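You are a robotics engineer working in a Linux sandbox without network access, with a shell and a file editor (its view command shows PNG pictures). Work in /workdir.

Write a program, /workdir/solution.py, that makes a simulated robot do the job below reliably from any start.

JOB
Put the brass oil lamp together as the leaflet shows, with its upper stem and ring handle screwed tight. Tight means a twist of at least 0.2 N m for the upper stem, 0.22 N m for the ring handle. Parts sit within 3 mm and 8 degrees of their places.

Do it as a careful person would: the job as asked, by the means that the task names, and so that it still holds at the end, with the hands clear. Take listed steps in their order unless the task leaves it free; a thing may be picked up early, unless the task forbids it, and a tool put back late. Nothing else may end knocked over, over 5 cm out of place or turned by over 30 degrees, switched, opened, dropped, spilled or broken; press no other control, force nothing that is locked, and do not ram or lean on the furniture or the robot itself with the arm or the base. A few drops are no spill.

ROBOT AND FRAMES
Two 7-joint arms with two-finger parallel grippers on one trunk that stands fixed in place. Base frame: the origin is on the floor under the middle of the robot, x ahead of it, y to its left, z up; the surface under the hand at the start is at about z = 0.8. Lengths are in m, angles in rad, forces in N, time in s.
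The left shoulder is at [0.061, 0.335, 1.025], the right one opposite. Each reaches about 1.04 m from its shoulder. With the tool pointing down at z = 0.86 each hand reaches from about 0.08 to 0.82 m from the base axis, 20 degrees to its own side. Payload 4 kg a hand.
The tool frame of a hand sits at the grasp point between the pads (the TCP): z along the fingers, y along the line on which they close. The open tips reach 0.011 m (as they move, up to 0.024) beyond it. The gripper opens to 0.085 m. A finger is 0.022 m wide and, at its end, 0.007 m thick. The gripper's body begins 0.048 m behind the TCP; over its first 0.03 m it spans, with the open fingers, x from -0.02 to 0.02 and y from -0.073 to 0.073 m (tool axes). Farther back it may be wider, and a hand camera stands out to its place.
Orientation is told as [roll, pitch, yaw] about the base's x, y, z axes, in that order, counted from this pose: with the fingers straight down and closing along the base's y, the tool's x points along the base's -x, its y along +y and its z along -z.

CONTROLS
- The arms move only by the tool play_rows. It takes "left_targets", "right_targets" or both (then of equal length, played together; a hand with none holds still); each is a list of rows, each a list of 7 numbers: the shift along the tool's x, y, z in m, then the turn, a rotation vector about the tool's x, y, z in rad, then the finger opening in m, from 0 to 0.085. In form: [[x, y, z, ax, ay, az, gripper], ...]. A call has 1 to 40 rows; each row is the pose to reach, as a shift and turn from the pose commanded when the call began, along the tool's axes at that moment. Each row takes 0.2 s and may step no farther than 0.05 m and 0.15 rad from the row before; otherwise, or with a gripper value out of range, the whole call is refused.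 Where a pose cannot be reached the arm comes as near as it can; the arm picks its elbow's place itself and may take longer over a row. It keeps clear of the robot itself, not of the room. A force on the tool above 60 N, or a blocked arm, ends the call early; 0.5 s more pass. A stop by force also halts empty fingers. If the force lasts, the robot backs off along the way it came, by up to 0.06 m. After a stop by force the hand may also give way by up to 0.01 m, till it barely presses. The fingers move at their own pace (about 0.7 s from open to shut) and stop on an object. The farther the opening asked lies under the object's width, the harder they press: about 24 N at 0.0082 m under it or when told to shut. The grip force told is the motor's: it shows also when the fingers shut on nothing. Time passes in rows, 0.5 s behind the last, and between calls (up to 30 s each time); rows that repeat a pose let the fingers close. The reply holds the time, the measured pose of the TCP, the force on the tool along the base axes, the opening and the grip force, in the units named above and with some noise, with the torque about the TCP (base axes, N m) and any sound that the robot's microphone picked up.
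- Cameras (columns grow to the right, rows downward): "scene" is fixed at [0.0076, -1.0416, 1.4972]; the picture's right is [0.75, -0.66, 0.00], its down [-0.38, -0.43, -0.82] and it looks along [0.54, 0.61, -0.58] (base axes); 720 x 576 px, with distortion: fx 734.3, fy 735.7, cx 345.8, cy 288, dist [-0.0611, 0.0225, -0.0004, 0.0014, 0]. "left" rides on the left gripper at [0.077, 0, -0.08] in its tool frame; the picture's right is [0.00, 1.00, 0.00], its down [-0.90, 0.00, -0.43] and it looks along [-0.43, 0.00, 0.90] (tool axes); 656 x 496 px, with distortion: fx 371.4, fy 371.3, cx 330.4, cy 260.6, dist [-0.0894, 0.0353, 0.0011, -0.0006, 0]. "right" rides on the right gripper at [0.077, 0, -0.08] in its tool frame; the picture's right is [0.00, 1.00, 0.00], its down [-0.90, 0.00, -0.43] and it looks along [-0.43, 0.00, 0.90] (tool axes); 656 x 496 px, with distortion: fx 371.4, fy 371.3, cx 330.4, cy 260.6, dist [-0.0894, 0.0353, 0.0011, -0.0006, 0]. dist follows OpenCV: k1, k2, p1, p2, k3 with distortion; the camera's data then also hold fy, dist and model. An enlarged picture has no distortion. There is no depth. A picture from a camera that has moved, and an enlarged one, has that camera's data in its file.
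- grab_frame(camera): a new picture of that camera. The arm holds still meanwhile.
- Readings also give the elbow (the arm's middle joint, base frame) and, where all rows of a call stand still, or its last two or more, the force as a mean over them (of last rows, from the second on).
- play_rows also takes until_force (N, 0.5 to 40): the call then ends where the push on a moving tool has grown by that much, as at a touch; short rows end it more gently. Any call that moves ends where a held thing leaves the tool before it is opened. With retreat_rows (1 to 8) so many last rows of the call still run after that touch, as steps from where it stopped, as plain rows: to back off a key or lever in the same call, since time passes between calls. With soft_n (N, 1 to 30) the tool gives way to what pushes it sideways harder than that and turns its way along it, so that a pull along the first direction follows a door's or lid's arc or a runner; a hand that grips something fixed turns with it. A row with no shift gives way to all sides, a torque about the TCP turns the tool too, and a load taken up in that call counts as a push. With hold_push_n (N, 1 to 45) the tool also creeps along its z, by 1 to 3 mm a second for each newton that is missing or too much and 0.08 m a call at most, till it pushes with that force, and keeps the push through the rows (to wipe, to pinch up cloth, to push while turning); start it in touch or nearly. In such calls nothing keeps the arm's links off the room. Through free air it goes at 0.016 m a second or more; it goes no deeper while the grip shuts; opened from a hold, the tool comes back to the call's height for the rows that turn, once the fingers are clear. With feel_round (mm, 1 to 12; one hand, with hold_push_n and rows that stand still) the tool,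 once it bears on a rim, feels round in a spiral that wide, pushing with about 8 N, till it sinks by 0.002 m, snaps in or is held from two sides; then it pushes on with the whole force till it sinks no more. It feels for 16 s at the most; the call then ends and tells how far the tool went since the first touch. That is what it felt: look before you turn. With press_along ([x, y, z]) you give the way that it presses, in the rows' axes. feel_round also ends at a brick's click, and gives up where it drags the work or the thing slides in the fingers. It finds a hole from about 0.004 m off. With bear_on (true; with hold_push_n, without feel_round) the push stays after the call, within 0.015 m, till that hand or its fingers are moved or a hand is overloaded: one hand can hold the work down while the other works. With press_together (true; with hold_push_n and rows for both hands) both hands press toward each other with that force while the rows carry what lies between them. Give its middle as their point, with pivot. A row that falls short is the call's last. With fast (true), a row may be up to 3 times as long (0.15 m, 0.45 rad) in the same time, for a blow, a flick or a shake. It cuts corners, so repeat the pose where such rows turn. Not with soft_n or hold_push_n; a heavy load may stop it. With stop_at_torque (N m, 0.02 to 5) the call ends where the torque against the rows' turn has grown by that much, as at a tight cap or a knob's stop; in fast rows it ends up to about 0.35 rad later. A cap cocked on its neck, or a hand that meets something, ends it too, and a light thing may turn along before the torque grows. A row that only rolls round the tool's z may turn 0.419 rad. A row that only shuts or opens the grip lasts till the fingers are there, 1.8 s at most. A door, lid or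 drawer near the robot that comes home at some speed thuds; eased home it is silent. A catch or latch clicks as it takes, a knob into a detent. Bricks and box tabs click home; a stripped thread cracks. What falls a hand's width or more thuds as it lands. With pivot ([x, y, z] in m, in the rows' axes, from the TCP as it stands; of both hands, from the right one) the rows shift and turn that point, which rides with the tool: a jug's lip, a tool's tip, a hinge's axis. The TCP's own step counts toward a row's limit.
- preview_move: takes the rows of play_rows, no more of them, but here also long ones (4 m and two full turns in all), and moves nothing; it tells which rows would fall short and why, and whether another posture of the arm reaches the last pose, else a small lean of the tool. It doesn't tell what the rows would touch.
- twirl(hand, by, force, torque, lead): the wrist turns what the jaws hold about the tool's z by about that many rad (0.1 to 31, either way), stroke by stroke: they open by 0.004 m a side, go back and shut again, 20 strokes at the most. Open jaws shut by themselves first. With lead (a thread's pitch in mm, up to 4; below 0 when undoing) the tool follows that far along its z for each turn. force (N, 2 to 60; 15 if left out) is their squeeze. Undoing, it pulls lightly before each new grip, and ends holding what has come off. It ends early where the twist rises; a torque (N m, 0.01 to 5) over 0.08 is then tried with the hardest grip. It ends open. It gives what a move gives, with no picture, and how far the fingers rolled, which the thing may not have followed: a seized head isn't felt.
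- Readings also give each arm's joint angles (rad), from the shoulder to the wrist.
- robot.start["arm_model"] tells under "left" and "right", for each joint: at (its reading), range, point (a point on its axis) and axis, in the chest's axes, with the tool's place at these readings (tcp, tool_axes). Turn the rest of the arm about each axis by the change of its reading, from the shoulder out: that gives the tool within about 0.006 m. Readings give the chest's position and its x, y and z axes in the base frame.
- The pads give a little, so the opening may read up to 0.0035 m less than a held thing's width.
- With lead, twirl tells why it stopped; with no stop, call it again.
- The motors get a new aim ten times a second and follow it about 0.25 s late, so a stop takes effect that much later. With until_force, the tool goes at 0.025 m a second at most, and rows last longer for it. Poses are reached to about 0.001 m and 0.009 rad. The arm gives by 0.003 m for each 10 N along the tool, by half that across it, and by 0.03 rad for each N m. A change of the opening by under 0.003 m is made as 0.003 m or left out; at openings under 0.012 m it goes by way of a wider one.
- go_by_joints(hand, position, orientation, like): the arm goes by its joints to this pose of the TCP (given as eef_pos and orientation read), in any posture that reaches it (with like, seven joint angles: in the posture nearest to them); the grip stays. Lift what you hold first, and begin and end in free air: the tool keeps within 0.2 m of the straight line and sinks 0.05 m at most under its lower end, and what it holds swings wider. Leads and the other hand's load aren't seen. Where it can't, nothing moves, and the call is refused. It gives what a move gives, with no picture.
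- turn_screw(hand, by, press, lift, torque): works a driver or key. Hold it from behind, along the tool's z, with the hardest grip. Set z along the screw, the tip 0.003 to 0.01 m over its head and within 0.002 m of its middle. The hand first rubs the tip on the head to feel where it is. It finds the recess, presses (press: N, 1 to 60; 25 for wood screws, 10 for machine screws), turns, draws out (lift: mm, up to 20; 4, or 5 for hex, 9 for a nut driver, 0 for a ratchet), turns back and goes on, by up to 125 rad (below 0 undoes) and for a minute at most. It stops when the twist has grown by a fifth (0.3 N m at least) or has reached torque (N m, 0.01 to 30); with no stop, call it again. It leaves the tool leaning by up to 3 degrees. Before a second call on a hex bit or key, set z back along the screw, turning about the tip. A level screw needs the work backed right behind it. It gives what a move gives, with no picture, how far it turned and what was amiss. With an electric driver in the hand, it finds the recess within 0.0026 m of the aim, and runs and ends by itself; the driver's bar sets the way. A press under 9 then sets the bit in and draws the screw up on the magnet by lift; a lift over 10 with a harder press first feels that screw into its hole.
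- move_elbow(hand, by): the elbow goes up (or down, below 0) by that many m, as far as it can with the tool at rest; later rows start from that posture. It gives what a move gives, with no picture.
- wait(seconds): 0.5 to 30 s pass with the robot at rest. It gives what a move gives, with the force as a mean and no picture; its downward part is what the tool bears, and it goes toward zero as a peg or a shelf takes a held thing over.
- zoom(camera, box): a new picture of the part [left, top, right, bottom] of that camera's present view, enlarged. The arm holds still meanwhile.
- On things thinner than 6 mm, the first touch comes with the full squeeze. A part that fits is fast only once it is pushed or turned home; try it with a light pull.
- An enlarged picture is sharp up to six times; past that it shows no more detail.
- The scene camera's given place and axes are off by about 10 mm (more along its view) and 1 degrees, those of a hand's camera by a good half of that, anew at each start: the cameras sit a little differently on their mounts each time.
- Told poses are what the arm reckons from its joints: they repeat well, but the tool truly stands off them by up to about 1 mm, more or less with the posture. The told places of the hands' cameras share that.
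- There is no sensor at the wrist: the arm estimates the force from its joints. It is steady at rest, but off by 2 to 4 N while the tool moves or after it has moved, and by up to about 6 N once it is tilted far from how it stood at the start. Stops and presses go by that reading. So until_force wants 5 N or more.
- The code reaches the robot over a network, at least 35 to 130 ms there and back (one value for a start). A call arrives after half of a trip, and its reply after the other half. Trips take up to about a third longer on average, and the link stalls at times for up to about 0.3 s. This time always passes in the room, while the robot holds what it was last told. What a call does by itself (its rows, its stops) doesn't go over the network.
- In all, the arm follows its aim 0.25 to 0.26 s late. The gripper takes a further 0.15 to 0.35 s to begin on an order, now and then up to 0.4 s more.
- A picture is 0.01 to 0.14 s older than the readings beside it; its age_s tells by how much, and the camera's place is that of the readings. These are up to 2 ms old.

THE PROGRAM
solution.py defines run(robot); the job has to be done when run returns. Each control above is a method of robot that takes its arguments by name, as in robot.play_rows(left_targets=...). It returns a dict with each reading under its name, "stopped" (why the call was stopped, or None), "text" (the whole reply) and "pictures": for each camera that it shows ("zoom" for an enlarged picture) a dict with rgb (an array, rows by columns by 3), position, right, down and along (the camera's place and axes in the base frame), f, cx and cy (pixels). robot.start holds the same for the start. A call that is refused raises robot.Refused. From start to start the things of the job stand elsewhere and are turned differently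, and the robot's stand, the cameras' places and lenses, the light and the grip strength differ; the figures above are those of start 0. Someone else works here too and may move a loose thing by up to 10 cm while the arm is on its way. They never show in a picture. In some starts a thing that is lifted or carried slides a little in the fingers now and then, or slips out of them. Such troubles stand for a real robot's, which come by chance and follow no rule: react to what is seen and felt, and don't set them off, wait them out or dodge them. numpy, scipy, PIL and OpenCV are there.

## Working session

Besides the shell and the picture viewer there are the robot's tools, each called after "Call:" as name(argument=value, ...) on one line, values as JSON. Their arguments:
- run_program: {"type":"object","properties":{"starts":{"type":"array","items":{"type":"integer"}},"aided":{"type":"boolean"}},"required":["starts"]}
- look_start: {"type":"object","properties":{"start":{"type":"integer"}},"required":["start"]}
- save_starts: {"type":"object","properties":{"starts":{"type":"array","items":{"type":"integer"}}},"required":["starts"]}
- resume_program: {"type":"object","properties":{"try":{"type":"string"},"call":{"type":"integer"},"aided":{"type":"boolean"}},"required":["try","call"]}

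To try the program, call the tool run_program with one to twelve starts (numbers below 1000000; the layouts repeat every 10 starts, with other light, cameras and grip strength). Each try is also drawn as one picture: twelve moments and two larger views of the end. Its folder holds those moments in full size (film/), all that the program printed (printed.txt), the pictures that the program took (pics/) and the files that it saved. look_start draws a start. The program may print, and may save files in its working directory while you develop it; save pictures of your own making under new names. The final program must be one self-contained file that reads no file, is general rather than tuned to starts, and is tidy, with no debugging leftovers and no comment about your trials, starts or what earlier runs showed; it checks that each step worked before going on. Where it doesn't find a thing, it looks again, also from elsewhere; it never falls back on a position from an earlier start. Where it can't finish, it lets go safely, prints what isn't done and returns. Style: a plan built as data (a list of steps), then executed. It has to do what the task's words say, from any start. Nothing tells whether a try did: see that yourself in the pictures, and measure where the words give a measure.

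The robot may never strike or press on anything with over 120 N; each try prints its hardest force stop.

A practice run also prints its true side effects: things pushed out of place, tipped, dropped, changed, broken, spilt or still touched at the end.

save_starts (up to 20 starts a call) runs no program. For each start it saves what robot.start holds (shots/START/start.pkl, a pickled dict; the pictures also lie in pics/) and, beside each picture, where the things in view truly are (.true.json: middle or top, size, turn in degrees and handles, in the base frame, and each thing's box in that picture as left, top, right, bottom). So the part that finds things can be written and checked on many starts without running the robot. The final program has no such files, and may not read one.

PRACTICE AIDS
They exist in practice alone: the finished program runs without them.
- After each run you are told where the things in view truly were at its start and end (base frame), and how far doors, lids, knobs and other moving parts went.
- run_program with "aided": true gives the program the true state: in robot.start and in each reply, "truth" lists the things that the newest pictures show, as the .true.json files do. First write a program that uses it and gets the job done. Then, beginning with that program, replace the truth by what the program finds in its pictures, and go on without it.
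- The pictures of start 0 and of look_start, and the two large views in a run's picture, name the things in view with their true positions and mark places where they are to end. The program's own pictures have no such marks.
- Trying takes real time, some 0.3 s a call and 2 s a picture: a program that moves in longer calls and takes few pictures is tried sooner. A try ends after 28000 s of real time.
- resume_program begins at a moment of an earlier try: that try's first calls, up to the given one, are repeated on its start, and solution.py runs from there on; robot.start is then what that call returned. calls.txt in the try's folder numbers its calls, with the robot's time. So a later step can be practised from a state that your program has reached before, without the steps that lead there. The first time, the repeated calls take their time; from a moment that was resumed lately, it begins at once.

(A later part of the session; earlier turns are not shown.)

```bash
cd /workdir && cat src/d_view.py src/e_fit.py src/f_chain.py src/g_arm.py
```

```text
# ---------------------------------------------------------------- pictures

class View:
    """One picture without distortion, with the place of its camera."""

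    def __init__(self, picture, hand, gap, told_tool):
        self.hand, self.gap, self.told_tool = hand, gap, told_tool
        self.K = np.array([[picture["f"], 0, picture["cx"]],
                           [0, picture.get("fy", picture["f"]), picture["cy"]], [0, 0, 1]])
        self.rgb = np.ascontiguousarray(picture["rgb"])
        if "dist" in picture:
            self.rgb = cv2.undistort(self.rgb, self.K, np.array(picture["dist"]))
        axes = np.stack([picture["right"], picture["down"], picture["along"]], 1)
        self.T = self.told = pose(rot(rotvec(axes)), picture["position"])
        self.tool, self.gain = told_tool, np.ones(3, np.float32)
        self.size = np.array(self.rgb.shape[1::-1])

    @property
    def eye(self):
        return self.T[:3, 3]

    def project(self, points):
        x = (points - self.eye) @ (self.T[:3, :3] @ self.K.T)
        return x[..., :2] / np.maximum(x[..., 2:], 1e-3), x[..., 2]

    def rays(self, uv):
        """Directions in the camera's axes, of depth one."""
        return np.concatenate([uv, np.ones(uv.shape[:-1] + (1,))], -1) @ np.linalg.inv(self.K).T

    def inside(self, uv, border=2):
        return ((uv >= border) & (uv < self.size - border)).all(-1)

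    def onto_plane(self, image, origin, cell, shape):
        """An image of this view as it falls on a level grid; rows run along x, columns along y."""
        grid = np.array([[0, cell, origin[0]], [cell, 0, origin[1]], [0, 0, origin[2]], [0, 0, 1]])
        return cv2.warpPerspective(image, self.K @ inv(self.T)[:3] @ grid, shape[::-1],
                                   flags=cv2.INTER_LINEAR | cv2.WARP_INVERSE_MAP)

    def layers(self):
        """Lightness, two hues and how much like brass each pixel looks."""
        smooth = cv2.GaussianBlur(self.rgb.astype(np.float32), (0, 0), 0.8)
        r, g, b = np.moveaxis(np.log(smooth * self.gain + 12), 2, 0)
        warm, yellow = r - g, g - b
        glint, dark = ramp(smooth[..., 0], 233, 250), ramp(g, 4.6, 3.9)
        printed = ramp(g, 4.6, 4.85) * ramp(warm - 0.1 * yellow, 0.13, 0.07) * (1 - glint)
        brass = ramp(yellow + 0.14 * dark, 0.3, 0.46) * ramp(warm + 0.06 * dark, -0.06, 0.0)
        brass *= ramp(warm - 0.5 * yellow, 0.26, 0.14) * (1 - printed)
        return np.dstack([g, warm, yellow, brass]).astype(np.float32)

    def brass(self):
        """Two bytes a pixel: how much like brass or a glint on brass it looks, and whether it shows the scene."""
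        light, brass = self.layers[..., 0], self.layers[..., 3]
        wide = np.ones((int(self.K[0, 0] / 34) | 1,) * 2)
        glints = np.maximum(cv2.morphologyEx(brass, cv2.MORPH_CLOSE, wide) * ramp(light, 4.9, 5.1), 0.6 * (self.rgb[..., 1] > 247))
        self.forget()
        return (np.dstack([np.maximum(brass, glints), np.ones_like(brass)]) * unhidden(self)[..., None] * 255).astype(np.uint8)

    def forget(self):
        self.__dict__.pop("layers", None)

# ---------------------------------------------------------------- fitting shapes to pictures

def first_hit(view, uv, bodies):
    """The depth at which the rays through these pixels first meet a (shape, pose) of the list."""
    depth = np.full(len(uv), np.inf)
    if not len(uv):
        return depth
    rays, low, high = view.rays(uv), uv.min(0), uv.max(0)
    for shape, T in bodies:
        C = inv(view.T) @ T
        x = apply(C, shape.middle)
        if x[2] > 2 * shape.radius:
            centre, reach = (view.K @ x)[:2] / x[2], 1.6 * view.K[0, 0] * shape.radius / (x[2] - shape.radius)
            if (centre + reach < low).any() or (centre - reach > high).any():
                continue
        normals = shape.normals @ C[:3, :3].T
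        offset = (normals * apply(C, shape.faces[:, 0])).sum(1)
        faces = apply(C, shape.faces[offset < 0].reshape(-1, 3)).reshape(-1, 4, 3)
        normals, offset = normals[offset < 0], offset[offset < 0]
        walls = np.cross(faces, np.roll(faces, -1, 1)).astype(np.float32)
        flat = rays.astype(np.float32)
        within = flat @ walls[:, 0].T <= 0
        for k in (1, 2, 3):
            within &= flat @ walls[:, k].T <= 0
        ray, face = np.nonzero(within)
        np.minimum.at(depth, ray, offset[face] / np.minimum((rays[ray] * normals[face]).sum(1), -1e-9))
    return depth


def visible_edges(view, shape, T, others, most=260):
    """Points on the outline and sharp edges of a shape that a view shows.

    Gives their places, outward directions in the picture, the lengths they stand for and
    whether each lies on the outline against the background.
    """
    sight = unit(shape.edge_at - apply(inv(T), view.eye))
    facing = (shape.edge_normals * sight[:, None]).sum(2)
    contour = facing[:, 0] * facing[:, 1] < 0
    k = np.nonzero(contour | (shape.edge_sharp & (facing.max(1) < 0)))[0]
    k = k[view.inside(view.project(apply(T, shape.edge_at[k]))[0], 4)]
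    share = max(1.0, len(k) / (2 * most))
    k = k[(np.arange(int(len(k) / share)) * share).astype(int)]
    at = apply(T, shape.edge_at[k])
    across = np.cross(shape.edge_along[k], sight[k])
    length = shape.edge_length[k] * np.linalg.norm(across, axis=1) * share
    across = unit(across) * np.where((across * shape.edge_normals[k].sum(1)).sum(1) < 0, -1, 1)[:, None]
    uv, depth = view.project(at)
    tangent = unit(view.project(at + MM * shape.edge_along[k] @ T[:3, :3].T)[0] - uv)
    normal = tangent[:, ::-1] * (1, -1)
    normal *= np.where((normal * (view.project(at + MM * across @ T[:3, :3].T)[0] - uv)).sum(1) < 0, -1, 1)[:, None]
    pixel = (view.K[0, 0] / depth)[:, None]
    own = first_hit(view, uv + normal * pixel * 0.15 * MM, [(shape, T)])
    keep = own > depth - 0.8 * MM
    outline = contour[k] & np.isinf(own)
    if others and keep.any():
        beside = np.concatenate([(uv + normal * pixel * side * MM)[keep] for side in (-0.7, 0.7)])
        keep[keep] = first_hit(view, beside, others).reshape(2, -1).min(0) > depth[keep] - 1 * MM
    return at[keep], normal[keep], length[keep], outline[keep]


def find_edges(view, at, normal, outline, reach):
    """How far along its normal (m) the picture shows each edge point, and how clearly."""
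    uv, depth = view.project(at)
    pixel = view.K[0, 0] / depth
    step = np.maximum(reach * pixel / 12, 0.5)
    index = np.arange(-16, 17)
    line = uv[:, None] + normal[:, None] * (step[:, None] * index)[..., None]
    aside = (normal[:, ::-1] * (1, -1) * np.clip(0.3 * MM * pixel, 0.7, 2.5)[:, None])[:, None]
    profile = sum(cv2.remap(view.layers, (line + side * aside).astype(np.float32), None, cv2.INTER_LINEAR,
                            borderMode=cv2.BORDER_REPLICATE) for side in (-1, 0, 1)) / 3
    wide = (step < 0.8)[:, None, None]
    slope = np.where(wide, profile[:, 6:-2] - profile[:, 2:-6], profile[:, 5:-3] - profile[:, 3:-5])
    contrast = np.sqrt((slope[..., :3] ** 2) @ np.float32([1, 3, 3]))
    total = np.cumsum(profile[..., 3], 1) - profile[..., 3] / 2
    drop = (2 * total[:, 4:-4] - total[:, :-8] - total[:, 8:]) / 4
    strength = contrast / (contrast + 0.35) * np.where(outline[:, None], 0.45 + 0.9 * np.maximum(drop, -0.3), 0.6)
    offset = index[4:-4] * (step / pixel)[:, None]
    best = (strength * np.exp(-0.5 * (offset / reach) ** 2))[:, 1:-1].argmax(1) + 1
    rows = np.arange(len(at))
    for _ in range(2):
        best = np.clip(best + contrast[rows[:, None], best[:, None] + (-1, 0, 1)].argmax(1) - 1, 1, 23)
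    a, b, c = (contrast[rows, best + d] for d in (-1, 0, 1))
    fine = np.clip((a - c) / np.minimum(2 * (a - 2 * b + c), -1e-6), -0.5, 0.5)
    return offset[rows, best] + fine * step / pixel, strength[rows, best]


@dataclass
class Guess:
    """Where a shape is thought to be, and how far that may be off along and about the axes of a frame.

    swell: by how much the true outline may be fuller or leaner than the shape's.
    A fit moves it, and notes for each view how long its visible edges are and how much of them the picture bears out.
    """
    shape: Shape
    T: np.ndarray
    slack: tuple
    frame: np.ndarray = None
    swell: float = 0.0
    shown: np.ndarray = None
    borne: np.ndarray = None

    @property
    def support(self):
        return self.borne.sum() / max(self.shown.sum(), 1e-9)

    @property
    def clear(self):
        """Whether the pictures together, or one of them alone, bear the guess out."""
        return (self.borne.sum() > 0.4 * self.shown.sum() + 2 * MM) or (self.borne > 0.45 * self.shown + 5 * MM).any()


def fit(guesses, views, others=(), reaches=(4, 2.5, 1.5, 0.8), drifts=0.0):
    """Moves the guesses till their edges lie on those in the views; drifts tells how far each camera may be off."""
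    frames = [pose(p=apply(guess.T, guess.shape.middle)) if guess.frame is None else guess.frame for guess in guesses]
    starts = [guess.T for guess in guesses]
    drifts = np.repeat(np.broadcast_to(drifts, len(views)), 3)
    prior = np.maximum(np.r_[np.ravel([(*guess.slack, guess.swell) for guess in guesses]), drifts], 1e-6) ** -2
    state = np.zeros(len(prior))
    own, offsets = state[:7 * len(guesses)].reshape(-1, 7), state[7 * len(guesses):].reshape(-1, 3)
    for reach in reaches:
        found = [np.empty((0, 5 + len(state)))]
        for (n, guess), (k, view) in itertools.product(enumerate(guesses), enumerate(views)):
            about = [*others, *((other.shape, other.T) for other in guesses if other is not guess)]
            about = [(shape, shifted(T, offsets[k])) for shape, T in about] + fingers_in(view)
            at, normal, length, outline = visible_edges(view, guess.shape, shifted(guess.T, offsets[k]), about)
            if len(at) >= 3:
                uv, depth = view.project(at)
                push = np.c_[normal, -(normal * view.rays(uv)[:, :2]).sum(1)] @ view.T[:3, :3].T
                local, J = push @ frames[n][:3, :3], np.zeros((len(at), len(state)))
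                J[:, 7 * n:7 * n + 7] = np.c_[local, np.cross(apply(inv(frames[n]), at) - own[n, :3], local), outline]
                J[:, own.size + 3 * k:own.size + 3 * k + 3] = push
                found.append(np.c_[(*find_edges(view, at, normal, outline, reach * MM), length * np.where(outline, 1.0, 0.6),
                                    depth / view.K[0, 0], np.full(len(at), n * len(views) + k), J)])
        (gap, strength, length, size, pair), J = np.concatenate(found)[:, :5].T, np.concatenate(found)[:, 5:]
        sharp, move = np.maximum(0.15 * MM, 0.45 * size), np.zeros(len(state))
        for tolerance in (0.6, 0.4, 0.25, 0.2, 0.2):
            scale = np.maximum(sharp, tolerance * reach * MM)
            w = np.maximum(strength, 0) * length / (3 * MM) / (scale ** 2 + (gap - J @ move) ** 2) ** 2 * scale ** 2
            move = np.linalg.solve(J.T @ (J * w[:, None]) + np.diag(prior), J.T @ (w * gap) - prior * state)
        offsets += move[own.size:].reshape(-1, 3)
        close = np.exp(-0.5 * ((gap - J @ move) / (2 * sharp)) ** 2) * ramp(strength, 0.05, 0.25)
        shown, borne = (np.bincount(pair.astype(int), length * share, len(guesses) * len(views)).reshape(len(guesses), -1)
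                        for share in (1.0, close))
        for n, (guess, step) in enumerate(zip(guesses, move[:own.size].reshape(-1, 7))):
            own[n, :6] = np.r_[own[n, :3] + step[:3], rotvec(rot(step[3:6]) @ rot(own[n, 3:6]))]
            guess.T = frames[n] @ pose(rot(own[n, 3:6]), own[n, :3]) @ inv(frames[n]) @ starts[n]
            guess.shown, guess.borne = shown[n], borne[n]


# ---------------------------------------------------------------- an arm's kinematics

def euler_zyz(R):
    """Both sets of z-y-z angles of rotations, along a new next to last axis."""
    a, c = np.arctan2(R[..., 1, 2], R[..., 0, 2]), np.arctan2(R[..., 2, 1], -R[..., 2, 0])
    b = np.arccos(np.clip(R[..., 2, 2], -1, 1))
    return np.stack([np.stack([a, b, c], -1), np.stack([a + np.pi, -b, c + np.pi], -1)], -2)


class Chain:
    """Seven joints: a shoulder and a wrist of three each, with an elbow between."""
    SWIVELS = np.linspace(-0.6, 1.2, 7)

    def __init__(self, model, chest, side):
        T = np.eye(4)
        axes, points = [], []
        for axis, point, angle in zip(unit(model["axis"]), np.array(model["point"]), model["at"]):
            axes.append(T[:3, :3] @ axis)
            points.append(apply(T, point))
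            T = T @ pose(p=point) @ pose(rot(-angle * axis)) @ pose(p=-point)
        self.home = T @ pose(rot(rotvec(np.array(model["tool_axes"]).T)), model["tcp"])
        self.axes, self.points, self.chest, self.side = np.array(axes), np.array(points), chest, side
        self.limit = np.array(model["range"])
        self.upper, self.fore, self.hand = np.diff([*self.points[[1, 3, 5], 2], self.home[2, 3]])
        self.shoulder = np.array([*self.points[0, :2], self.points[1, 2]])

    def forward(self, q):
        """Tool poses, joint axes and points on them for a stack of postures."""
        R, t = np.tile(self.chest[:3, :3], (len(q), 1, 1)), np.tile(self.chest[:3, 3], (len(q), 1))
        turns = rot((q[..., None] * self.axes).reshape(-1, 3)).reshape(-1, 7, 3, 3)
        axes, points = np.empty((2, len(q), 7, 3))
        for j in range(7):
            axes[:, j], points[:, j] = R @ self.axes[j], R @ self.points[j] + t
            R = R @ turns[:, j]
            t = points[:, j] - R @ self.points[j]
        return pose(R, t) @ self.home, axes, points

    def strain(self, q):
        """How awkward postures are; endless beyond the joints' ranges."""
        spare = np.minimum(q - self.limit[:, 0], self.limit[:, 1] - q)
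        cost = (ramp(spare, 0.7, 0.1) ** 2).sum(-1) + 0.4 * ramp(np.abs(q[..., 5]), 0.4, 0.1)
        cost += 0.03 * (q[..., [0, 2, 4, 6]] ** 2).sum(-1)
        return np.where((spare > (0.1, 0.1, 0.1, 0.22, 0.1, 0.1, 0.1)).all(-1), cost, np.inf)

    def crowding(self, elbow, wrist):
        """A cost for an elbow or wrist, in the chest's frame, that comes near the trunk or over to the other arm's side."""
        near = np.maximum(ramp(elbow[..., 1] * self.side, 0.27, 0.15) * ramp(elbow[..., 0], 0.38, 0.28),
                          ramp(wrist[..., 1] * self.side, 0.34, 0.24) * ramp(wrist[..., 0], 0.28, 0.19))
        near = np.maximum(near, ramp(wrist[..., 1] * self.side, -0.03, -0.22))
        return np.where(near < 1, 2 * near ** 2, np.inf)

    def postures(self, tools):
        """For each tool pose, postures that reach it to a few mm, and how awkward each is."""
        T = inv(self.chest) @ tools
        wrist = T[:, :3, 3] - self.hand * T[:, :3, 2] - self.shoulder
        along = unit(wrist)[:, None]
        bend = np.arccos(np.clip(((wrist ** 2).sum(1) - self.upper ** 2 - self.fore ** 2) / (2 * self.upper * self.fore), -1, 1))
        lift = np.arctan2(self.fore * np.sin(bend), self.upper + self.fore * np.cos(bend))[:, None, None]
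        above = unit(UP - along * along[..., 2:])
        out = np.cos(self.SWIVELS)[:, None] * above + np.sin(self.SWIVELS)[:, None] * self.side * np.cross(above, along)
        z, y = np.cos(lift) * along + np.sin(lift) * out, np.cross(out, along)
        upper = np.stack([np.cross(y, z), y, z], -1)
        fore = upper @ rot(np.outer(bend, EY))[:, None]
        q = np.empty((len(T), len(self.SWIVELS), 2, 2, 7))
        q[..., :3], q[..., 3] = euler_zyz(upper)[:, :, :, None], bend[:, None, None, None]
        q[..., 4:] = euler_zyz(np.swapaxes(fore, -1, -2) @ (T[:, :3, :3] @ self.home[:3, :3].T)[:, None])[:, :, None]
        q = wrap(q * np.sign(self.axes.sum(1)))
        crowded = self.crowding(self.shoulder + self.upper * z, (self.shoulder + wrist)[:, None])
        cost = self.strain(q) + (0.35 * (self.SWIVELS - 0.3) ** 2 + crowded)[..., None, None]
        return q.reshape(len(T), -1, 7), cost.reshape(len(T), -1)

    def follow(self, q, tools):
        """The postures that take the tool through these poses with least motion, or None if it falls short."""
        path = []
        for goal in tools:
            for _ in range(14):
                (T,), (axes,), (points,) = self.forward(q[None])
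                error = np.r_[goal[:3, 3] - T[:3, 3], 0.3 * rotvec(goal[:3, :3] @ T[:3, :3].T)]
                if np.linalg.norm(error) < 0.3 * MM:
                    break
                J = np.c_[np.cross(axes, T[:3, 3] - points), 0.3 * axes].T
                step = J.T @ np.linalg.solve(J @ J.T + 5e-5 * np.eye(6), error)
                q = q + step * min(1, 0.3 / np.abs(step).max())
            else:
                return None
            if (q < self.limit[:, 0] + 0.04).any() or (q > self.limit[:, 1] - 0.04).any():
                return None
            path.append(q)

    def spine(self, q):
        """Points along the upper arm and the forearm for a stack of postures."""
        shoulder, elbow, wrist = np.moveaxis(self.forward(q)[2][:, [1, 3, 5], None], 1, 0)
        share = np.linspace(0, 1, 8)[:, None]
        return np.concatenate([shoulder + (elbow - shoulder) * share[3:], elbow + (wrist - elbow) * share[1:]], 1)


# ---------------------------------------------------------------- one arm of the robot

class Trouble(Exception):
    """A move or a check went wrong."""


class Slip(Trouble):
    """The held thing has left the fingers."""


class Refusal(Trouble):
    """The robot would not do as it was told, and has not moved."""


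TOOL_DOWN = np.diag([-1.0, 1.0, -1.0])


def tool_pose(p, yaw, tilt):
    """The tool leaning toward the heading yaw by tilt, with its camera on the upper side."""
    R = spin(np.add(yaw, np.pi))[..., :3, :3] @ TOOL_DOWN @ rot(np.multiply.outer(tilt, EY))
    return pose(R, p)


def between(A, B, step, turn=0.12):
    """Evenly spaced poses on the straight way from A to B, without A."""
    shift, twist = B[:3, 3] - A[:3, 3], rotvec(B[:3, :3] @ A[:3, :3].T)
    count = int(max(1, np.ceil(np.linalg.norm(shift) / step), np.ceil(np.linalg.norm(twist) / turn)))
    share = np.arange(1, count + 1)[:, None] / count
    return pose(rot(share * twist) @ A[:3, :3], A[:3, 3] + share * shift)


class Arm:
    def __init__(self, robot, hand, readings):
        self.robot, self.hand, self.readings = robot, hand, readings
        chest = pose(np.array(readings["chest axes"]).T, readings["chest position"])
        self.chain = Chain(readings["arm_model"][hand], chest, SIDE[hand])
        self.lens = {key: readings["pictures"][hand][key] for key in ("f", "cx", "cy", "dist")}
        self.mount, self.camera_offset, self.offset = np.eye(4), np.zeros(3), np.zeros(3)
        self.grip, self.gain = WIDE_OPEN, np.ones(3, np.float32)
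        self.trail, self.shunned = [], []
        self.load = self.hold = self.origin = self.stance = self.other = self.rest = None

    def read(self, name):
        return np.array(self.readings[f"{self.hand}_{name}"])

    @property
    def told(self):
        return pose(Rotation.from_euler("xyz", self.read("orientation")).as_matrix() @ TOOL_DOWN, self.read("eef_pos"))

    @property
    def T(self):
        return shifted(self.told, self.offset)

    @property
    def q(self):
        return self.read("joint angles")

    @property
    def gap(self):
        return float(self.read("finger_gap"))

    @property
    def body(self):
        return finger_shape(round(self.gap / MM), None), self.T

    @property
    def roll_left(self):
        """How far the last joint can still roll the tool clockwise."""
        return self.chain.limit[6, 1] - self.q[6] * np.sign(self.chain.axes[6] @ self.chain.home[:3, 2])

    def call(self, control, **arguments):
        """Uses a control, and checks that nothing has stopped it but what was asked to."""
        try:
            reply = getattr(self.robot, control)(**arguments)
        except self.robot.Refused as refusal:
            raise Refusal(f"{control} was refused: {refusal}") from None
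        self.readings.update({key: value for key, value in reply.items() if key != "pictures"})
        stopped, thing = reply.get("stopped") or "", self.load
        if thing:
            thing.T = self.T @ self.hold
            if "left the tool" in stopped or (self.gap < 2 * MM and thing.kind is not SHADE):
                self.load, thing.lost = None, True
                raise Slip(f"the {thing.kind.name} slipped out of the fingers")
        if stopped and not {"until_force", "stop_at_torque", "feel_round"} & set(arguments):
            raise Trouble(f"the {self.hand} arm was stopped: {stopped}")
        return reply

    def play(self, steps, **options):
        """Plays rows of shifts and turns; tells whether they ended early."""
        rows = np.c_[steps, np.full(len(steps), self.grip)].tolist()
        return bool(self.call("play_rows", **{f"{self.hand}_targets": rows}, **options)["stopped"])

    def rows(self, tools, **options):
        """Takes the tool through these poses; tells whether a touch stopped it."""
        for first in range(0, len(tools), 40):
            D = inv(tools[first - 1] if first else self.T) @ tools[first:first + 40]
            if self.play(np.c_[D[:, :3, 3], rotvec(D[:, :3, :3])], **options):
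                return True
        if np.linalg.norm((tools[-1] - self.T)[:3, 3]) > 12 * MM:
            raise Trouble(f"the {self.hand} arm fell short")
        return False

    def line(self, goal, step=0.02, **options):
        return self.rows(between(self.T, goal, step), **options)

    def roll(self, by, step, lead=0.0, **options):
        """Turns the tool about its own axis, advancing by lead for each turn; tells whether a twist stopped it."""
        angles = np.linspace(0, by, 1 + int(np.ceil(abs(by) / step)))[1:]
        return self.play(np.outer(angles, (0, 0, lead / (2 * np.pi), 0, 0, 1)), **options)

    def fingers(self, opening):
        opening = float(np.clip(opening, 0, WIDE_OPEN))
        if opening != self.grip:
            self.grip = opening
            self.play(np.zeros((1, 6)))

    def swing_to(self, q):
        """Goes by the joints to this posture."""
        T = self.chain.forward(q[None])[0][0]
        angles = Rotation.from_matrix(T[:3, :3] @ TOOL_DOWN).as_euler("xyz")
        self.call("go_by_joints", hand=self.hand, position=T[:3, 3].tolist(), orientation=angles.tolist(), like=q.tolist())

    def correct(self, view):
        view.T = shifted(view.told @ self.mount, self.camera_offset + self.offset)
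        view.tool, view.gain = shifted(view.told_tool, self.offset), self.gain
        return view

    def frame(self):
        picture = self.call("grab_frame", camera=self.hand)["pictures"][self.hand]
        return self.correct(View(picture, self.hand, self.gap, self.told))

    def zoom(self, centre, radius):
        """An enlarged picture of the ball about centre."""
        lens, size = self.lens, np.array([656, 496])
        x = apply(inv(self.T @ CAMERA @ self.mount), centre)
        uv = x[:2] / max(x[2], 0.03)
        spread = min(uv @ uv, 1.5)
        uv = uv * (1 + lens["dist"][0] * spread + lens["dist"][1] * spread ** 2) * lens["f"] + (lens["cx"], lens["cy"])
        half = np.clip(lens["f"] * radius / max(x[2], 0.03), 41, 248) * size / size[1]
        uv = np.clip(uv, half, size - half)
        box = np.r_[uv - half, uv + half].round().astype(int).tolist()
        picture = self.call("zoom", camera=self.hand, box=box)["pictures"]["zoom"]
        return self.correct(View(picture, self.hand, self.gap, self.told))
```

```bash
cd /workdir && cat src/h_bench.py src/k_grasp.py src/l_moves.py
```

```text
# ---------------------------------------------------------------- what stands on the table, and ways round it

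MAT_THICKNESS = 14 * MM
SHADE_BLOCK = Shape(prism(oblong(8, 13.5), 0, 13))
FIELD_ORIGIN, FIELD_SIZE = np.array([0.36, -0.64]), np.array([0.70, 1.28])


class Bench:
    """The table with its mats, the lamp's parts and everything else that is in the way."""

    def __init__(self):
        self.table, self.edge = 0.8, (0.0, 0.0)
        self.mats, self.blocks, self.things = [], [], []
        self.clutter, self.spot, self.done, self.tried = np.empty((0, 3)), None, {}, []

    def part(self, kind):
        return next(thing for thing in self.things if thing.kind is kind)

    @property
    def loose(self):
        return [thing for thing in self.things if thing not in self.done.values()]

    @property
    def missing(self):
        """The sorts of part whose place is not known, once for each piece."""
        return [kind for kind in KINDS for _ in range(kind.count - sum(thing.kind is kind for thing in self.things))]

    def add(self, thing):
        """Notes a part, and the block that holds it if it is a standing shade."""
        self.things.append(thing)
        T = pose(spin(heading(thing.T))[:3, :3], (*thing.T[:2, 3], self.table + MAT_THICKNESS))
        known = any(np.linalg.norm((block - T)[:2, 3]) < 0.01 for _, block in self.blocks)
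        if thing.kind is SHADE and thing.T[2, 2] > 0.95 and not known:
            self.blocks.append((SHADE_BLOCK, T))

    def move(self, part, T):
        """Notes where a part stands; those that it bears go with it."""
        for thing in self.things:
            if thing.host is part:
                self.move(thing, T @ inv(part.T) @ thing.T)
        part.T = T

    def drop_lost(self):
        """Strikes off the parts that have gone astray and the steps done with them; gives those parts."""
        lost = [thing for thing in self.things if thing.lost]
        self.things = [thing for thing in self.things if not thing.lost]
        self.done = {step: thing for step, thing in self.done.items() if thing not in lost}
        return lost

    def ground(self, points, border=3 * MM):
        """The height of the table or mat under these points."""
        unseen = (np.abs(points[..., 1]) > FIELD_SIZE[1] / 2) | (points[..., 0] > FIELD_ORIGIN[0] + FIELD_SIZE[0] - 0.05)
        height = self.table + np.where(points[..., 0] > np.polyval(self.edge, points[..., 1]) - 0.02, 0.33 * unseen, -0.15)
        for shape, T in self.mats:
            over = (np.abs(apply(inv(T), points)[..., :2]) < shape.high[:2] + border).all(-1)
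            height[over] = self.table + MAT_THICKNESS
        return height

    def bodies(self, without=()):
        return self.mats + self.blocks + [thing.body for thing in self.things if thing not in without]

    def cloud(self, without=(), cell=3 * MM):
        bodies = self.bodies(without)[len(self.mats):]
        y = np.arange(-0.6, 0.6, 0.01)
        edges = [np.c_[np.polyval(self.edge, y) - 0.01, y, self.table + 0 * y]]
        edges += [apply(T, shape.edge_at[shape.edge_at[:, 2] > 0.013][::2]) for shape, T in self.mats]
        return np.concatenate([self.clutter, *edges] + [apply(T, shape.cloud(cell)) for shape, T in bodies])

    def above_ground(self, tools, points):
        """For each tool pose, how high the lowest of these points of the tool stands."""
        at = points @ np.swapaxes(tools[:, :3, :3], 1, 2) + tools[:, None, :3, 3]
        return (at[..., 2] - self.ground(at)).min(1)


class Space:
    """The free space round one arm, as the bench stands now."""
    MARGIN = 22 * MM

    def __init__(self, bench, arm):
        self.bench, self.arm = bench, arm
        self.points = np.concatenate([bench.cloud([arm.load], 6 * MM), self.of_arm(arm.other, arm.other.q)])
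        self.tree = cKDTree(self.points)
        self.load = apply(arm.hold, arm.load.kind.shape.cloud(8 * MM)) if arm.load else np.empty((0, 3))
        self.gap = max(arm.gap, arm.grip)
        self.headroom = max((kind.height for kind in bench.missing), default=0.0)

    @staticmethod
    def of_arm(arm, q, spare=0.0):
        """Points round an arm and its hand, with room to spare."""
        shell = unit([d for d in itertools.product((-1, 0, 1), repeat=3) if any(d)])
        links = arm.chain.spine(q[None])[0][:, None] + (0.075 + spare) * shell
        hand = apply(arm.chain.forward(q[None])[0][0], hand_corners(WIDE_OPEN))[::3, None] + (0.035 + spare) * shell[::2]
        return thin_out(np.concatenate([links.reshape(-1, 3), hand.reshape(-1, 3)]), 0.015)

    def distance(self, points, most):
        return np.minimum(self.tree.query(points, distance_upper_bound=most)[0], most).min(-1, initial=most)

    def room(self, q):
        """For each posture, how far arm, hand and load stay from everything."""
        tools, spine = self.arm.chain.forward(q)[0], self.arm.chain.spine(q)
        load = self.load @ np.swapaxes(tools[:, :3, :3], 1, 2) + tools[:, None, :3, 3]
        return np.min([hand_room(tools, self.gap, self.points), self.distance(load, 0.03),
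                       self.bench.above_ground(tools, np.r_[hand_corners(self.gap), self.load]) - self.headroom,
                       self.distance(spine, 0.1) - 0.06, (spine[..., 2] - self.bench.ground(spine)).min(1) - 0.06], 0)

    def raised(self, q):
        """Postures with the tool drawn back or lifted from where it is at q, and drawn in as far as the reach asks."""
        chain = self.arm.chain
        T = chain.forward(q[None])[0][0]
        inward = unit((apply(chain.chest, chain.shoulder) - T[:3, 3]) * (1, 1, 0))
        rises = self.bench.table + np.array([0.12, 0.2, 0.3, 0.4]) - T[2, 3]
        for shift in [-0.06 * T[:3, 2], 0.04 * UP, *np.outer(rises[rises > 0.05], UP)]:
            for back in (0.0, 0.04, 0.09, 0.16):
                path = chain.follow(q, between(T, shifted(T, shift + back * inward), 0.06))
                if path is not None and np.isfinite(chain.strain(path[-1])):
                    yield path[-1]
                    break

    def scattered(self, start, goal, count=6000):
        """Postures strewn ever wider round the straight way from start to goal, clear of the trunk and over the table."""
        chain, chance = self.arm.chain, np.random.default_rng(len(self.arm.trail))
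        q = start + (goal - start) * chance.random((count, 1)) + chance.normal(0, np.linspace(0.3, 0.8, count)[:, None], (count, 7))
        tools, _, joints = chain.forward(q)
        within = (np.abs(tools[:, :3, 3] - (0.6, 0.25 * chain.side, self.bench.table + 0.35)) < (0.28, 0.35, 0.25)).all(1)
        return q[np.isfinite(chain.strain(q)) & within & (joints[:, 5, 0] > 0.25) & (joints[:, 3, 1] * chain.side > 0.2)][:400]

    def route(self, start, goal):
        """Postures from start to goal between which the joints may go evenly, or None."""
        chain = self.arm.chain
        ends = chain.forward(np.array([start, goal]))[0][:, :3, 3]
        at_ends = np.minimum(self.room(np.array([start, goal])) - 3 * MM, self.MARGIN)

        def advance(a, b):
            """The last posture with room round it on the way from a to b; near the ends less room will do."""
            q = np.linspace(a, b, 3 + int(np.abs(b - a) @ (30, 30, 25, 25, 14, 14, 5)))
            away = np.linalg.norm(chain.forward(q)[0][:, None, :3, 3] - ends, axis=-1)
            needed = np.minimum((at_ends + 0.1 * away).min(1), self.MARGIN)
            for first in range(1, len(q), 12):
                tight = self.room(q[first:first + 12]) < needed[first:first + 12]
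                if tight.any():
                    return q[max(first + tight.argmax() - 2, 0)]
            return b

        def grow(tree, target):
            way = min(tree, key=lambda way: effort(way[-1], target))
            tree.append([*way, advance(way[-1], target)])
            return tree[-1]

        def shortened(way):
            far = next(k for k in range(len(way) - 1, 0, -1) if k == 1 or advance(way[0], way[k]) is way[k])
            return [way[0], *(shortened(way[far:]) if far < len(way) - 1 else way[-1:])]

        if advance(start, goal) is goal:
            return [start, goal]
        trees = [[[end]] + [[end, q] for q in self.raised(end) if advance(end, q) is q] for end in (start, goal)]
        for out, home in sorted(itertools.product(*trees), key=lambda pair: way_length(pair[0] + pair[1][::-1]))[1:]:
            if advance(out[-1], home[-1]) is home[-1]:
                return out + home[::-1]
        for target in (*self.raised((start + goal) / 2), *self.arm.trail[:-7:-1], *self.scattered(start, goal)):
            for side in (0, 1):
                grown = grow(trees[side], target)
                met = grow(trees[1 - side], grown[-1])
                if met[-1] is grown[-1]:
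                    return shortened((grown + met[-2::-1])[::1 - 2 * side])
        return None


def way_length(postures):
    return sum(effort(a, b) + 0.3 for a, b in zip(postures, postures[1:]))


def effort(a, b):
    """A measure of the way between postures."""
    return np.linalg.norm((b - a) * (1, 1, 1, 1, 0.7, 0.7, 0.5), axis=-1)


def go_evenly(arm, goal):
    """Takes the arm to a posture with all joints moving evenly: by rows if it is near, else by the joints."""
    start = arm.q
    arm.trail.append(start)
    pieces = int(np.ceil(np.abs(goal - start) @ (1, 1, 1, 1, 0.6, 0.6, 0.2) / 2.5))
    for q in np.linspace(start, goal, pieces + 1)[1:]:
        tools = arm.chain.forward(np.linspace(arm.q, q, 3 + int(10 * np.abs(q - arm.q).sum())))[0]
        tools = shifted(tools, arm.T[:3, 3] - tools[0, :3, 3])
        by_rows = arm.chain.follow(arm.q, tools[1::3]) if np.abs(q - arm.q).max() < 0.9 else None
        if by_rows is None or np.abs(by_rows[-1] - q).max() > 0.2:
            with contextlib.suppress(Refusal):
                arm.swing_to(q)
                continue
        arm.rows(spaced(tools))


def spaced(tools, step=0.03, turn=0.11):
    """Poses along a path, as far apart as a row may go."""
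    D = inv(tools[:-1]) @ tools[1:]
    length = np.maximum(np.linalg.norm(D[:, :3, 3], axis=1) / step, np.linalg.norm(rotvec(D[:, :3, :3]), axis=1) / turn)
    total = np.r_[0, np.cumsum(length + 1e-6)]
    at = np.linspace(0, total[-1], int(total[-1]) + 2)[1:]
    return pose(Slerp(total, Rotation.from_matrix(tools[:, :3, :3]))(at).as_matrix(),
                np.stack([np.interp(at, total, tools[:, k, 3]) for k in range(3)], 1))


# ---------------------------------------------------------------- ways to hold a part

PAD_HALF, PAD_LENGTH = 11 * MM, 37 * MM


@dataclass
class Holds:
    """Tool poses in a part's frame with the widths held and how poor each is; any of turns may be applied to them."""
    poses: np.ndarray
    widths: np.ndarray
    costs: np.ndarray
    turns: np.ndarray

    def __getitem__(self, some):
        return Holds(self.poses[some], self.widths[some], self.costs[some], self.turns)

    def fitting(self, kind):
        """Those with which nothing but the pads comes near the part, the best first."""
        fits, openings = np.zeros(len(self.poses), bool), np.ceil(self.widths / MM) * MM + 3 * MM
        for opening in np.unique(openings):
            fits[openings == opening] = hand_room(self.poses[openings == opening], opening, kind.shape.cloud(2.5 * MM), 2 * MM) > 1 * MM
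        return self[fits][np.argsort(self.costs[fits])]


def look_alikes(kind, steps=24):
    """The turns of a sort of part that make no difference to a grip."""
    count = kind.turns or steps
    turns = spin(np.arange(count) * 2 * np.pi / count)
    return np.r_[turns, turns @ pose(np.diag([1.0, -1.0, -1.0]), UP * kind.height)] if kind.flips else turns


def as_resting(thing):
    """The look-alike of a thing's pose that comes nearest to one of its sort's resting rotations."""
    poses = thing.T @ look_alikes(thing.kind, 360)
    return poses[(poses[:, 2, :3] @ np.array(resting(thing.kind))[:, 2].T).max(1).argmax()]


@functools.cache
def grasps(kind):
    """The holds by a sort of part's listed grips, from all sides."""
    rows, offsets = [], MM * np.array(list(itertools.product((-8, -5, -2.5, 0, 2.5, 5, 8), (2, 3.5, 5.5, 8, 13))))
    for (width, closing, low, high), pitch in itertools.product(kind.grips, range(-120, 181, 5)):
        tip, spots = fingertip(width * MM), np.outer(np.linspace(low, high, 5) * MM, UP)
        middle = pose(rot(UP * (closing - 90) * DEG) @ TOOL_DOWN @ rot(pitch * DEG * EY), spots[2])
        for across, depth in offsets[pitch % 2::2]:
            G = middle @ pose(p=(across, 0, depth - tip))
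            x, _, z = apply(inv(G), spots).T
            touch = ramp(np.minimum(PAD_HALF - np.abs(x), tip - z), 0, 4.5 * MM).mean()
            if touch > 0.35:
                rows.append((G, width * MM, 2.5 * (1 - touch) + 10 * abs(across) + 0.25 * min(abs(pitch - 44) * DEG, 1.5)))
    return Holds(*map(np.array, zip(*rows)), look_alikes(kind)).fitting(kind)


def pinches(thing, batches=12, count=1000):
    """Holds from above for a thing as it lies, wherever the two pads meet it squarely; good enough to shift it."""
    chance, T, shape = np.random.default_rng(0), as_resting(thing), thing.kind.shape
    points, found = shape.cloud(max(1.5 * MM, shape.radius / 20)).astype(np.float32), []
    for _ in range(batches):
        yaw, tilt, across, depth = chance.uniform((0, -50 * DEG, -9 * MM, 2 * MM), (2 * np.pi, 70 * DEG, 9 * MM, 12 * MM), (count, 4)).T
        lean = rot(np.outer(chance.normal(0, 7 * DEG, count), EX))
        tips = inv(T) @ tool_pose(apply(T, chance.choice(points, count)), yaw, tilt) @ pose(lean, np.c_[across, 0 * yaw, depth])
        x, y, z = np.moveaxis((points - tips[:, None, :3, 3].astype(np.float32)) @ tips[:, :3, :3].astype(np.float32), 2, 0)
        margin = np.minimum(PAD_HALF - np.abs(x), np.minimum(-z, PAD_LENGTH + z))
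        ends, margins, centres = [], [], []
        for side in (y, -y):
            ends.append(np.where(margin > 0, side, -1).max(1))
            touched = (margin > 0) & (side > ends[-1][:, None] - 0.3 * MM)
            margins.append(np.where(touched, margin, 0).max(1))
            centres.append(np.c_[(x * touched).sum(1), (z * touched).sum(1)] / np.maximum(touched.sum(1), 1)[:, None])
        widths, margins = sum(ends), np.minimum(*margins)
        skew = np.linalg.norm(centres[0] - centres[1], axis=1) / np.maximum(widths, 5 * MM)
        good = (margins > 2 * MM) & (skew < 0.25) & (widths > 3.5 * MM) & (widths < WIDE_OPEN - 6 * MM)
        shift = np.c_[0 * yaw, (ends[0] - ends[1]) / 2, -fingertip(np.clip(widths, 0, WIDE_OPEN))]
        found.append([part[good] for part in (tips @ pose(p=shift), widths, 1.5 + 4 * skew + 2 * ramp(margins, 6 * MM, 2 * MM))])
    return Holds(*map(np.concatenate, zip(*found)), np.eye(4)[None]).fitting(thing.kind)


# ---------------------------------------------------------------- choosing how to take a part and put it down

BACK_OFF = np.array([8, 18, 30, 45]) * MM
OVER_GROUND, BESIDE_THINGS = 0.8 * MM, 1.5 * MM


@dataclass
class Goal:
    """Poses at which a part is held, how far it goes straight up from them, and a cost for the tool's poses there."""
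    poses: np.ndarray
    rise: float
    cost: callable = lambda tools: 0.0


@dataclass
class Stance:
    """How the hand stands at a part: it comes or goes open by way of back, and laden by way of above."""
    cost: float
    tool: np.ndarray
    part: np.ndarray
    opening: float
    back: np.ndarray
    above: np.ndarray
    q_back: np.ndarray
    q_above: np.ndarray


class Stances:
    """All the ways in which one arm can hold a part at a goal."""

    def __init__(self, bench, arm, thing, goal, holds, widths):
        self.bench, self.arm, self.kind, poses = bench, arm, thing.kind, goal.poses
        self.poses, self.rise, self.widths = poses, goal.rise, widths
        self.tools = poses @ holds[:, None]
        middles = (poses @ pose(p=thing.kind.shape.middle))[:, :3, 3]
        lowest = np.array([(tools[:, 2, :3] @ self.corners(n).T).min(1) + tools[:, 2, 3] for n, tools in enumerate(self.tools)])
        free = lowest > bench.ground(middles, -0.015) + OVER_GROUND
        _, first, group = np.unique(np.c_[holds[:, :3, :3].reshape(-1, 9), widths].round(3) + 0.0, True, True, axis=0)
        reach = np.full((len(first), len(poses)), np.inf)
        np.minimum.at(reach, group.ravel(), np.where(free, 0, np.inf))
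        for some in np.array_split(np.argwhere(reach == 0), 1 + reach.size // 2000):
            reach[tuple(some.T)] = self.reaches(self.tools[first[some[:, 0]], some[:, 1]])[1].min(1) if len(some) else 0
        self.rough = np.where(free, reach[group.ravel()] + goal.cost(self.tools), np.inf)
        self.bound = self.rough.min(1)
        points = np.concatenate([bench.cloud([thing]), Space.of_arm(arm.other, arm.other.rest, Space.MARGIN)])
        away = cKDTree(middles).query(points)[0]
        self.points = np.r_[points[away < 0.08], thin_out(points[(away >= 0.08) & (away < 0.45)], 8 * MM)]
        self.tree = cKDTree(self.points)
        self.found = {}

    def corners(self, n):
        return hand_corners(round(self.widths[n] + 2 * MM, 3))

    def reaches(self, tools):
        """Postures for tool poses with their costs; those that the arm has failed to get to cost more."""
        q, low = self.arm.chain.postures(tools)
        high = self.arm.chain.postures(shifted(tools, UP * self.rise))[1]
        shunned = sum(2 * ramp(effort(q, other), 1.0, 0.3) for other in self.arm.shunned)
        across = 3 * ramp(SIDE[self.arm.hand] * tools[:, 1:2, 3], -0.15, -0.35)
        return q, (low + high) / 2 + 0.08 * effort(q, self.arm.q) + across + shunned

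    def best(self, n):
        """The best stance with the n-th hold, or None."""
        if n not in self.found:
            self.found[n] = self.search(n)
        return self.found[n]

    def search(self, n):
        options = np.argsort(self.rough[n])[:min(40, np.isfinite(self.rough[n]).sum())]
        clear = self.bench.above_ground(self.tools[n, options], self.corners(n))
        options, clear = options[clear > OVER_GROUND], clear[clear > OVER_GROUND]
        room = hand_room(self.tools[n, options], self.widths[n] + 6 * MM, self.points, 10 * MM)
        costs = np.where(room > BESIDE_THINGS, self.rough[n, options] + ramp(clear, 5 * MM, OVER_GROUND) ** 2, np.inf)
        bounds, best = costs + self.cramped(room), None
        for k in np.argsort(bounds)[:4]:
            if bounds[k] < (best.cost if best else np.inf):
                stance = self.checked(n, options[k], costs[k])
                best = stance if stance and (not best or stance.cost < best.cost) else best
        return best

    @staticmethod
    def cramped(room):
        return ramp(room, 10 * MM, BESIDE_THINGS) ** 2

    def follow(self, q, tools):
        """The postures along these tool poses if they are easy and free, else None."""
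        chain = self.arm.chain
        path = chain.follow(q, tools)
        if path is None or np.isinf(chain.strain(path)).any():
            return None
        return path if self.tree.query(chain.spine(path), distance_upper_bound=0.08)[0].min() > 0.07 else None

    def checked(self, n, k, base_cost):
        tool, width = self.tools[n, k], self.widths[n]
        above = shifted(tool, np.outer(np.linspace(0, self.rise, 2 + int(self.rise / 0.015)), UP))
        laden = hand_room(above, width, self.points, 10 * MM).min()
        (q,), (costs,) = self.reaches(tool[None])
        paths = (self.follow(start, above[[0, len(above) // 2, -1]]) for start in q[np.argsort(costs)[:min(3, np.isfinite(costs).sum())]])
        rising = next((path for path in paths if path is not None), None) if laden > BESIDE_THINGS else None
        if rising is None:
            return None
        own, best = apply(self.poses[k], self.kind.shape.cloud(3 * MM)), None
        ways = [(-tool[:3, 2], 0.0), (UP, 0.1)]
        ways += [(tool[:3, 0], 0.5), (-tool[:3, 0], 0.5)] if self.rise == 0 else []
        for spare, (way, extra) in itertools.product((18 * MM, 11 * MM, 6 * MM), ways):
            cost = base_cost + extra + 0.7 * ramp(spare, 18 * MM, 6 * MM) ** 2
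            if best and cost + self.cramped(laden) >= best.cost:
                continue
            opening, back = min(width + spare, WIDE_OPEN), shifted(tool, np.outer(np.r_[0, BACK_OFF], way))
            room = min(hand_room(back, opening, self.points, 10 * MM).min(), hand_room(back[1:], opening, own, 3 * MM).min() * 4,
                       self.bench.above_ground(back, hand_corners(opening)).min() * 10, laden)
            cost += self.cramped(room)
            leaving = self.follow(rising[0], back[-1:]) if room > BESIDE_THINGS and not (best and cost >= best.cost) else None
            if leaving is not None:
                best = Stance(cost, tool, self.poses[k], opening, back[-1], above[-1], leaving[-1], rising[-1])
        return best


@dataclass
class Transfer:
    cost: float
    arm: Arm
    thing: Thing
    hold: np.ndarray
    width: float
    pick: Stance
    place: Stance


def plan_transfer(bench, arm, thing, holds, goals, beat=np.inf):
    """The best way for one arm to take a thing by one of these holds to one of these goals, or None."""
    T = as_resting(thing)
    lever = np.cross(T[2, :3], thing.kind.shape.cloud(3 * MM).mean(0) - (holds.poses @ pose(p=0.012 * UP))[:, :3, 3])
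    costs = holds.costs + np.linalg.norm(lever, axis=1) / 0.05 * (abs(T[2, 2]) < 0.8 or len(holds.turns) == 1)
    for kind, hand, hold in bench.tried:
        alike = (holds.poses[:, :3, :3] * hold[:3, :3]).sum((1, 2)) > 1 + 2 * np.cos(30 * DEG)
        costs = costs + 0.6 * (kind is thing.kind and hand == arm.hand) * alike
    picks, best = Stances(bench, arm, thing, Goal(T @ holds.turns, 0.035), holds.poses, holds.widths), None
    for goal in goals:
        some = [n for n in np.nonzero(costs + picks.bound < beat)[0] if picks.found.get(n, True)]
        if not some:
            break
        places = Stances(bench, arm, thing, goal, holds.poses[some], holds.widths[some])
        bound = (costs + picks.bound)[some] + places.bound
        for m in np.argsort(bound):
            if bound[m] >= beat:
                break
            n = some[m]
            pick = picks.best(n)
            place = pick and costs[n] + pick.cost + places.bound[m] < beat and places.best(m)
            cost = costs[n] + pick.cost + place.cost + 0.15 * max(effort(pick.q_above, place.q_above) - 1.5, 0) if place else np.inf
            if cost < beat:
                best = Transfer(cost, arm, thing, holds.poses[n], holds.widths[n], pick, place)
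                beat = 0.9 * best.cost - 0.1
    return best


# ---------------------------------------------------------------- getting about and choosing where to look from

OUTLOOKS = tool_pose((0, 0, 0), *np.reshape(np.meshgrid(np.arange(16) * np.pi / 8,
                                                       np.array([-50, -30, -10, 15, 35, 55, 75]) * DEG), (2, -1)))
CLEAR_OF_FINGERS = unit((0, -0.2, 1))


def travel(bench, arm, q):
    """Takes an arm round everything to a posture; one that it fails to get to is shunned from then on."""
    route = Space(bench, arm).route(arm.q, q)
    try:
        if route is None:
            raise Trouble("there is no free way for the arm")
        for node in route[1:]:
            go_evenly(arm, node)
    except Trouble as trouble:
        arm.shunned += [] if isinstance(trouble, Slip) else [q]
        raise


def make_way(bench, arm):
    if effort(arm.q, arm.rest) > 0.25:
        travel(bench, arm, arm.rest)


def posture_for(arm, tool):
    """An easy posture near the present one that reaches a pose, or None."""
    (q,), (costs,) = arm.chain.postures(tool[None])
    best = np.argmin(costs + 0.15 * effort(q, arm.q))
    path = arm.chain.follow(q[best], [tool]) if np.isfinite(costs[best]) else None
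    return None if path is None else path[-1]


def vantages(bench, arm, centre, radius, distances, worth, without=(), haste=0.35):
    """Free postures in which an arm's camera sees the ball about centre, the best first.

    worth gives a cost for each direction from there to the camera.
    """
    cameras = OUTLOOKS @ CAMERA
    towards, points = -cameras[:, :3, :3] @ CLEAR_OF_FINGERS, bench.cloud([*without, arm.load], 6 * MM) - centre
    along = points @ towards.T
    in_the_way = (along > radius) & (along < max(distances)) & ((points ** 2).sum(1)[:, None] - along ** 2 < (0.8 * radius) ** 2)
    cost = worth(towards) + 3 * np.minimum(in_the_way.sum(0) * (3 * MM / radius) ** 2, 1)
    tools = np.concatenate([shifted(OUTLOOKS, centre + distance * towards - cameras[:, :3, 3]) for distance in distances])
    q, strain = arm.chain.postures(tools)
    cost = np.concatenate([cost + 0.3 * n for n in range(len(distances))])
    cost += 12 * np.maximum((centre[1] - tools[:, 1, 3]) * SIDE[arm.hand], 0)
    total = strain + haste * effort(q, arm.q) + cost[:, None]
    space = Space(bench, arm)
    for k in np.argsort(total.min(1))[:min(40, np.isfinite(total.min(1)).sum())]:
        path = arm.chain.follow(q[k, total[k].argmin()], tools[k:k + 1])
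        if path is not None and space.room(path)[0] > Space.MARGIN:
            yield path[0]


def look_from(bench, arm, postures):
    """Goes to the first of these postures to which there is a free way; tells whether there was one."""
    space = Space(bench, arm)
    for q in itertools.islice(postures, 5):
        route = space.route(arm.q, q)
        if route:
            for node in route[1:]:
                go_evenly(arm, node)
            return True
    return False


def choose_rest(bench, arm, spot):
    """Has an arm wait from now on at its own side, where its camera watches the lamp at this spot."""
    wanted = unit((-0.3, SIDE[arm.hand], 0.55))
    places = vantages(bench, arm, spot + 0.18 * UP, 0.03, (0.38, 0.42), lambda towards: 4 * angle_between(towards, wanted),
                      [bench.part(FOOT)], haste=0.0)
    arm.rest = next(places, arm.rest)
```

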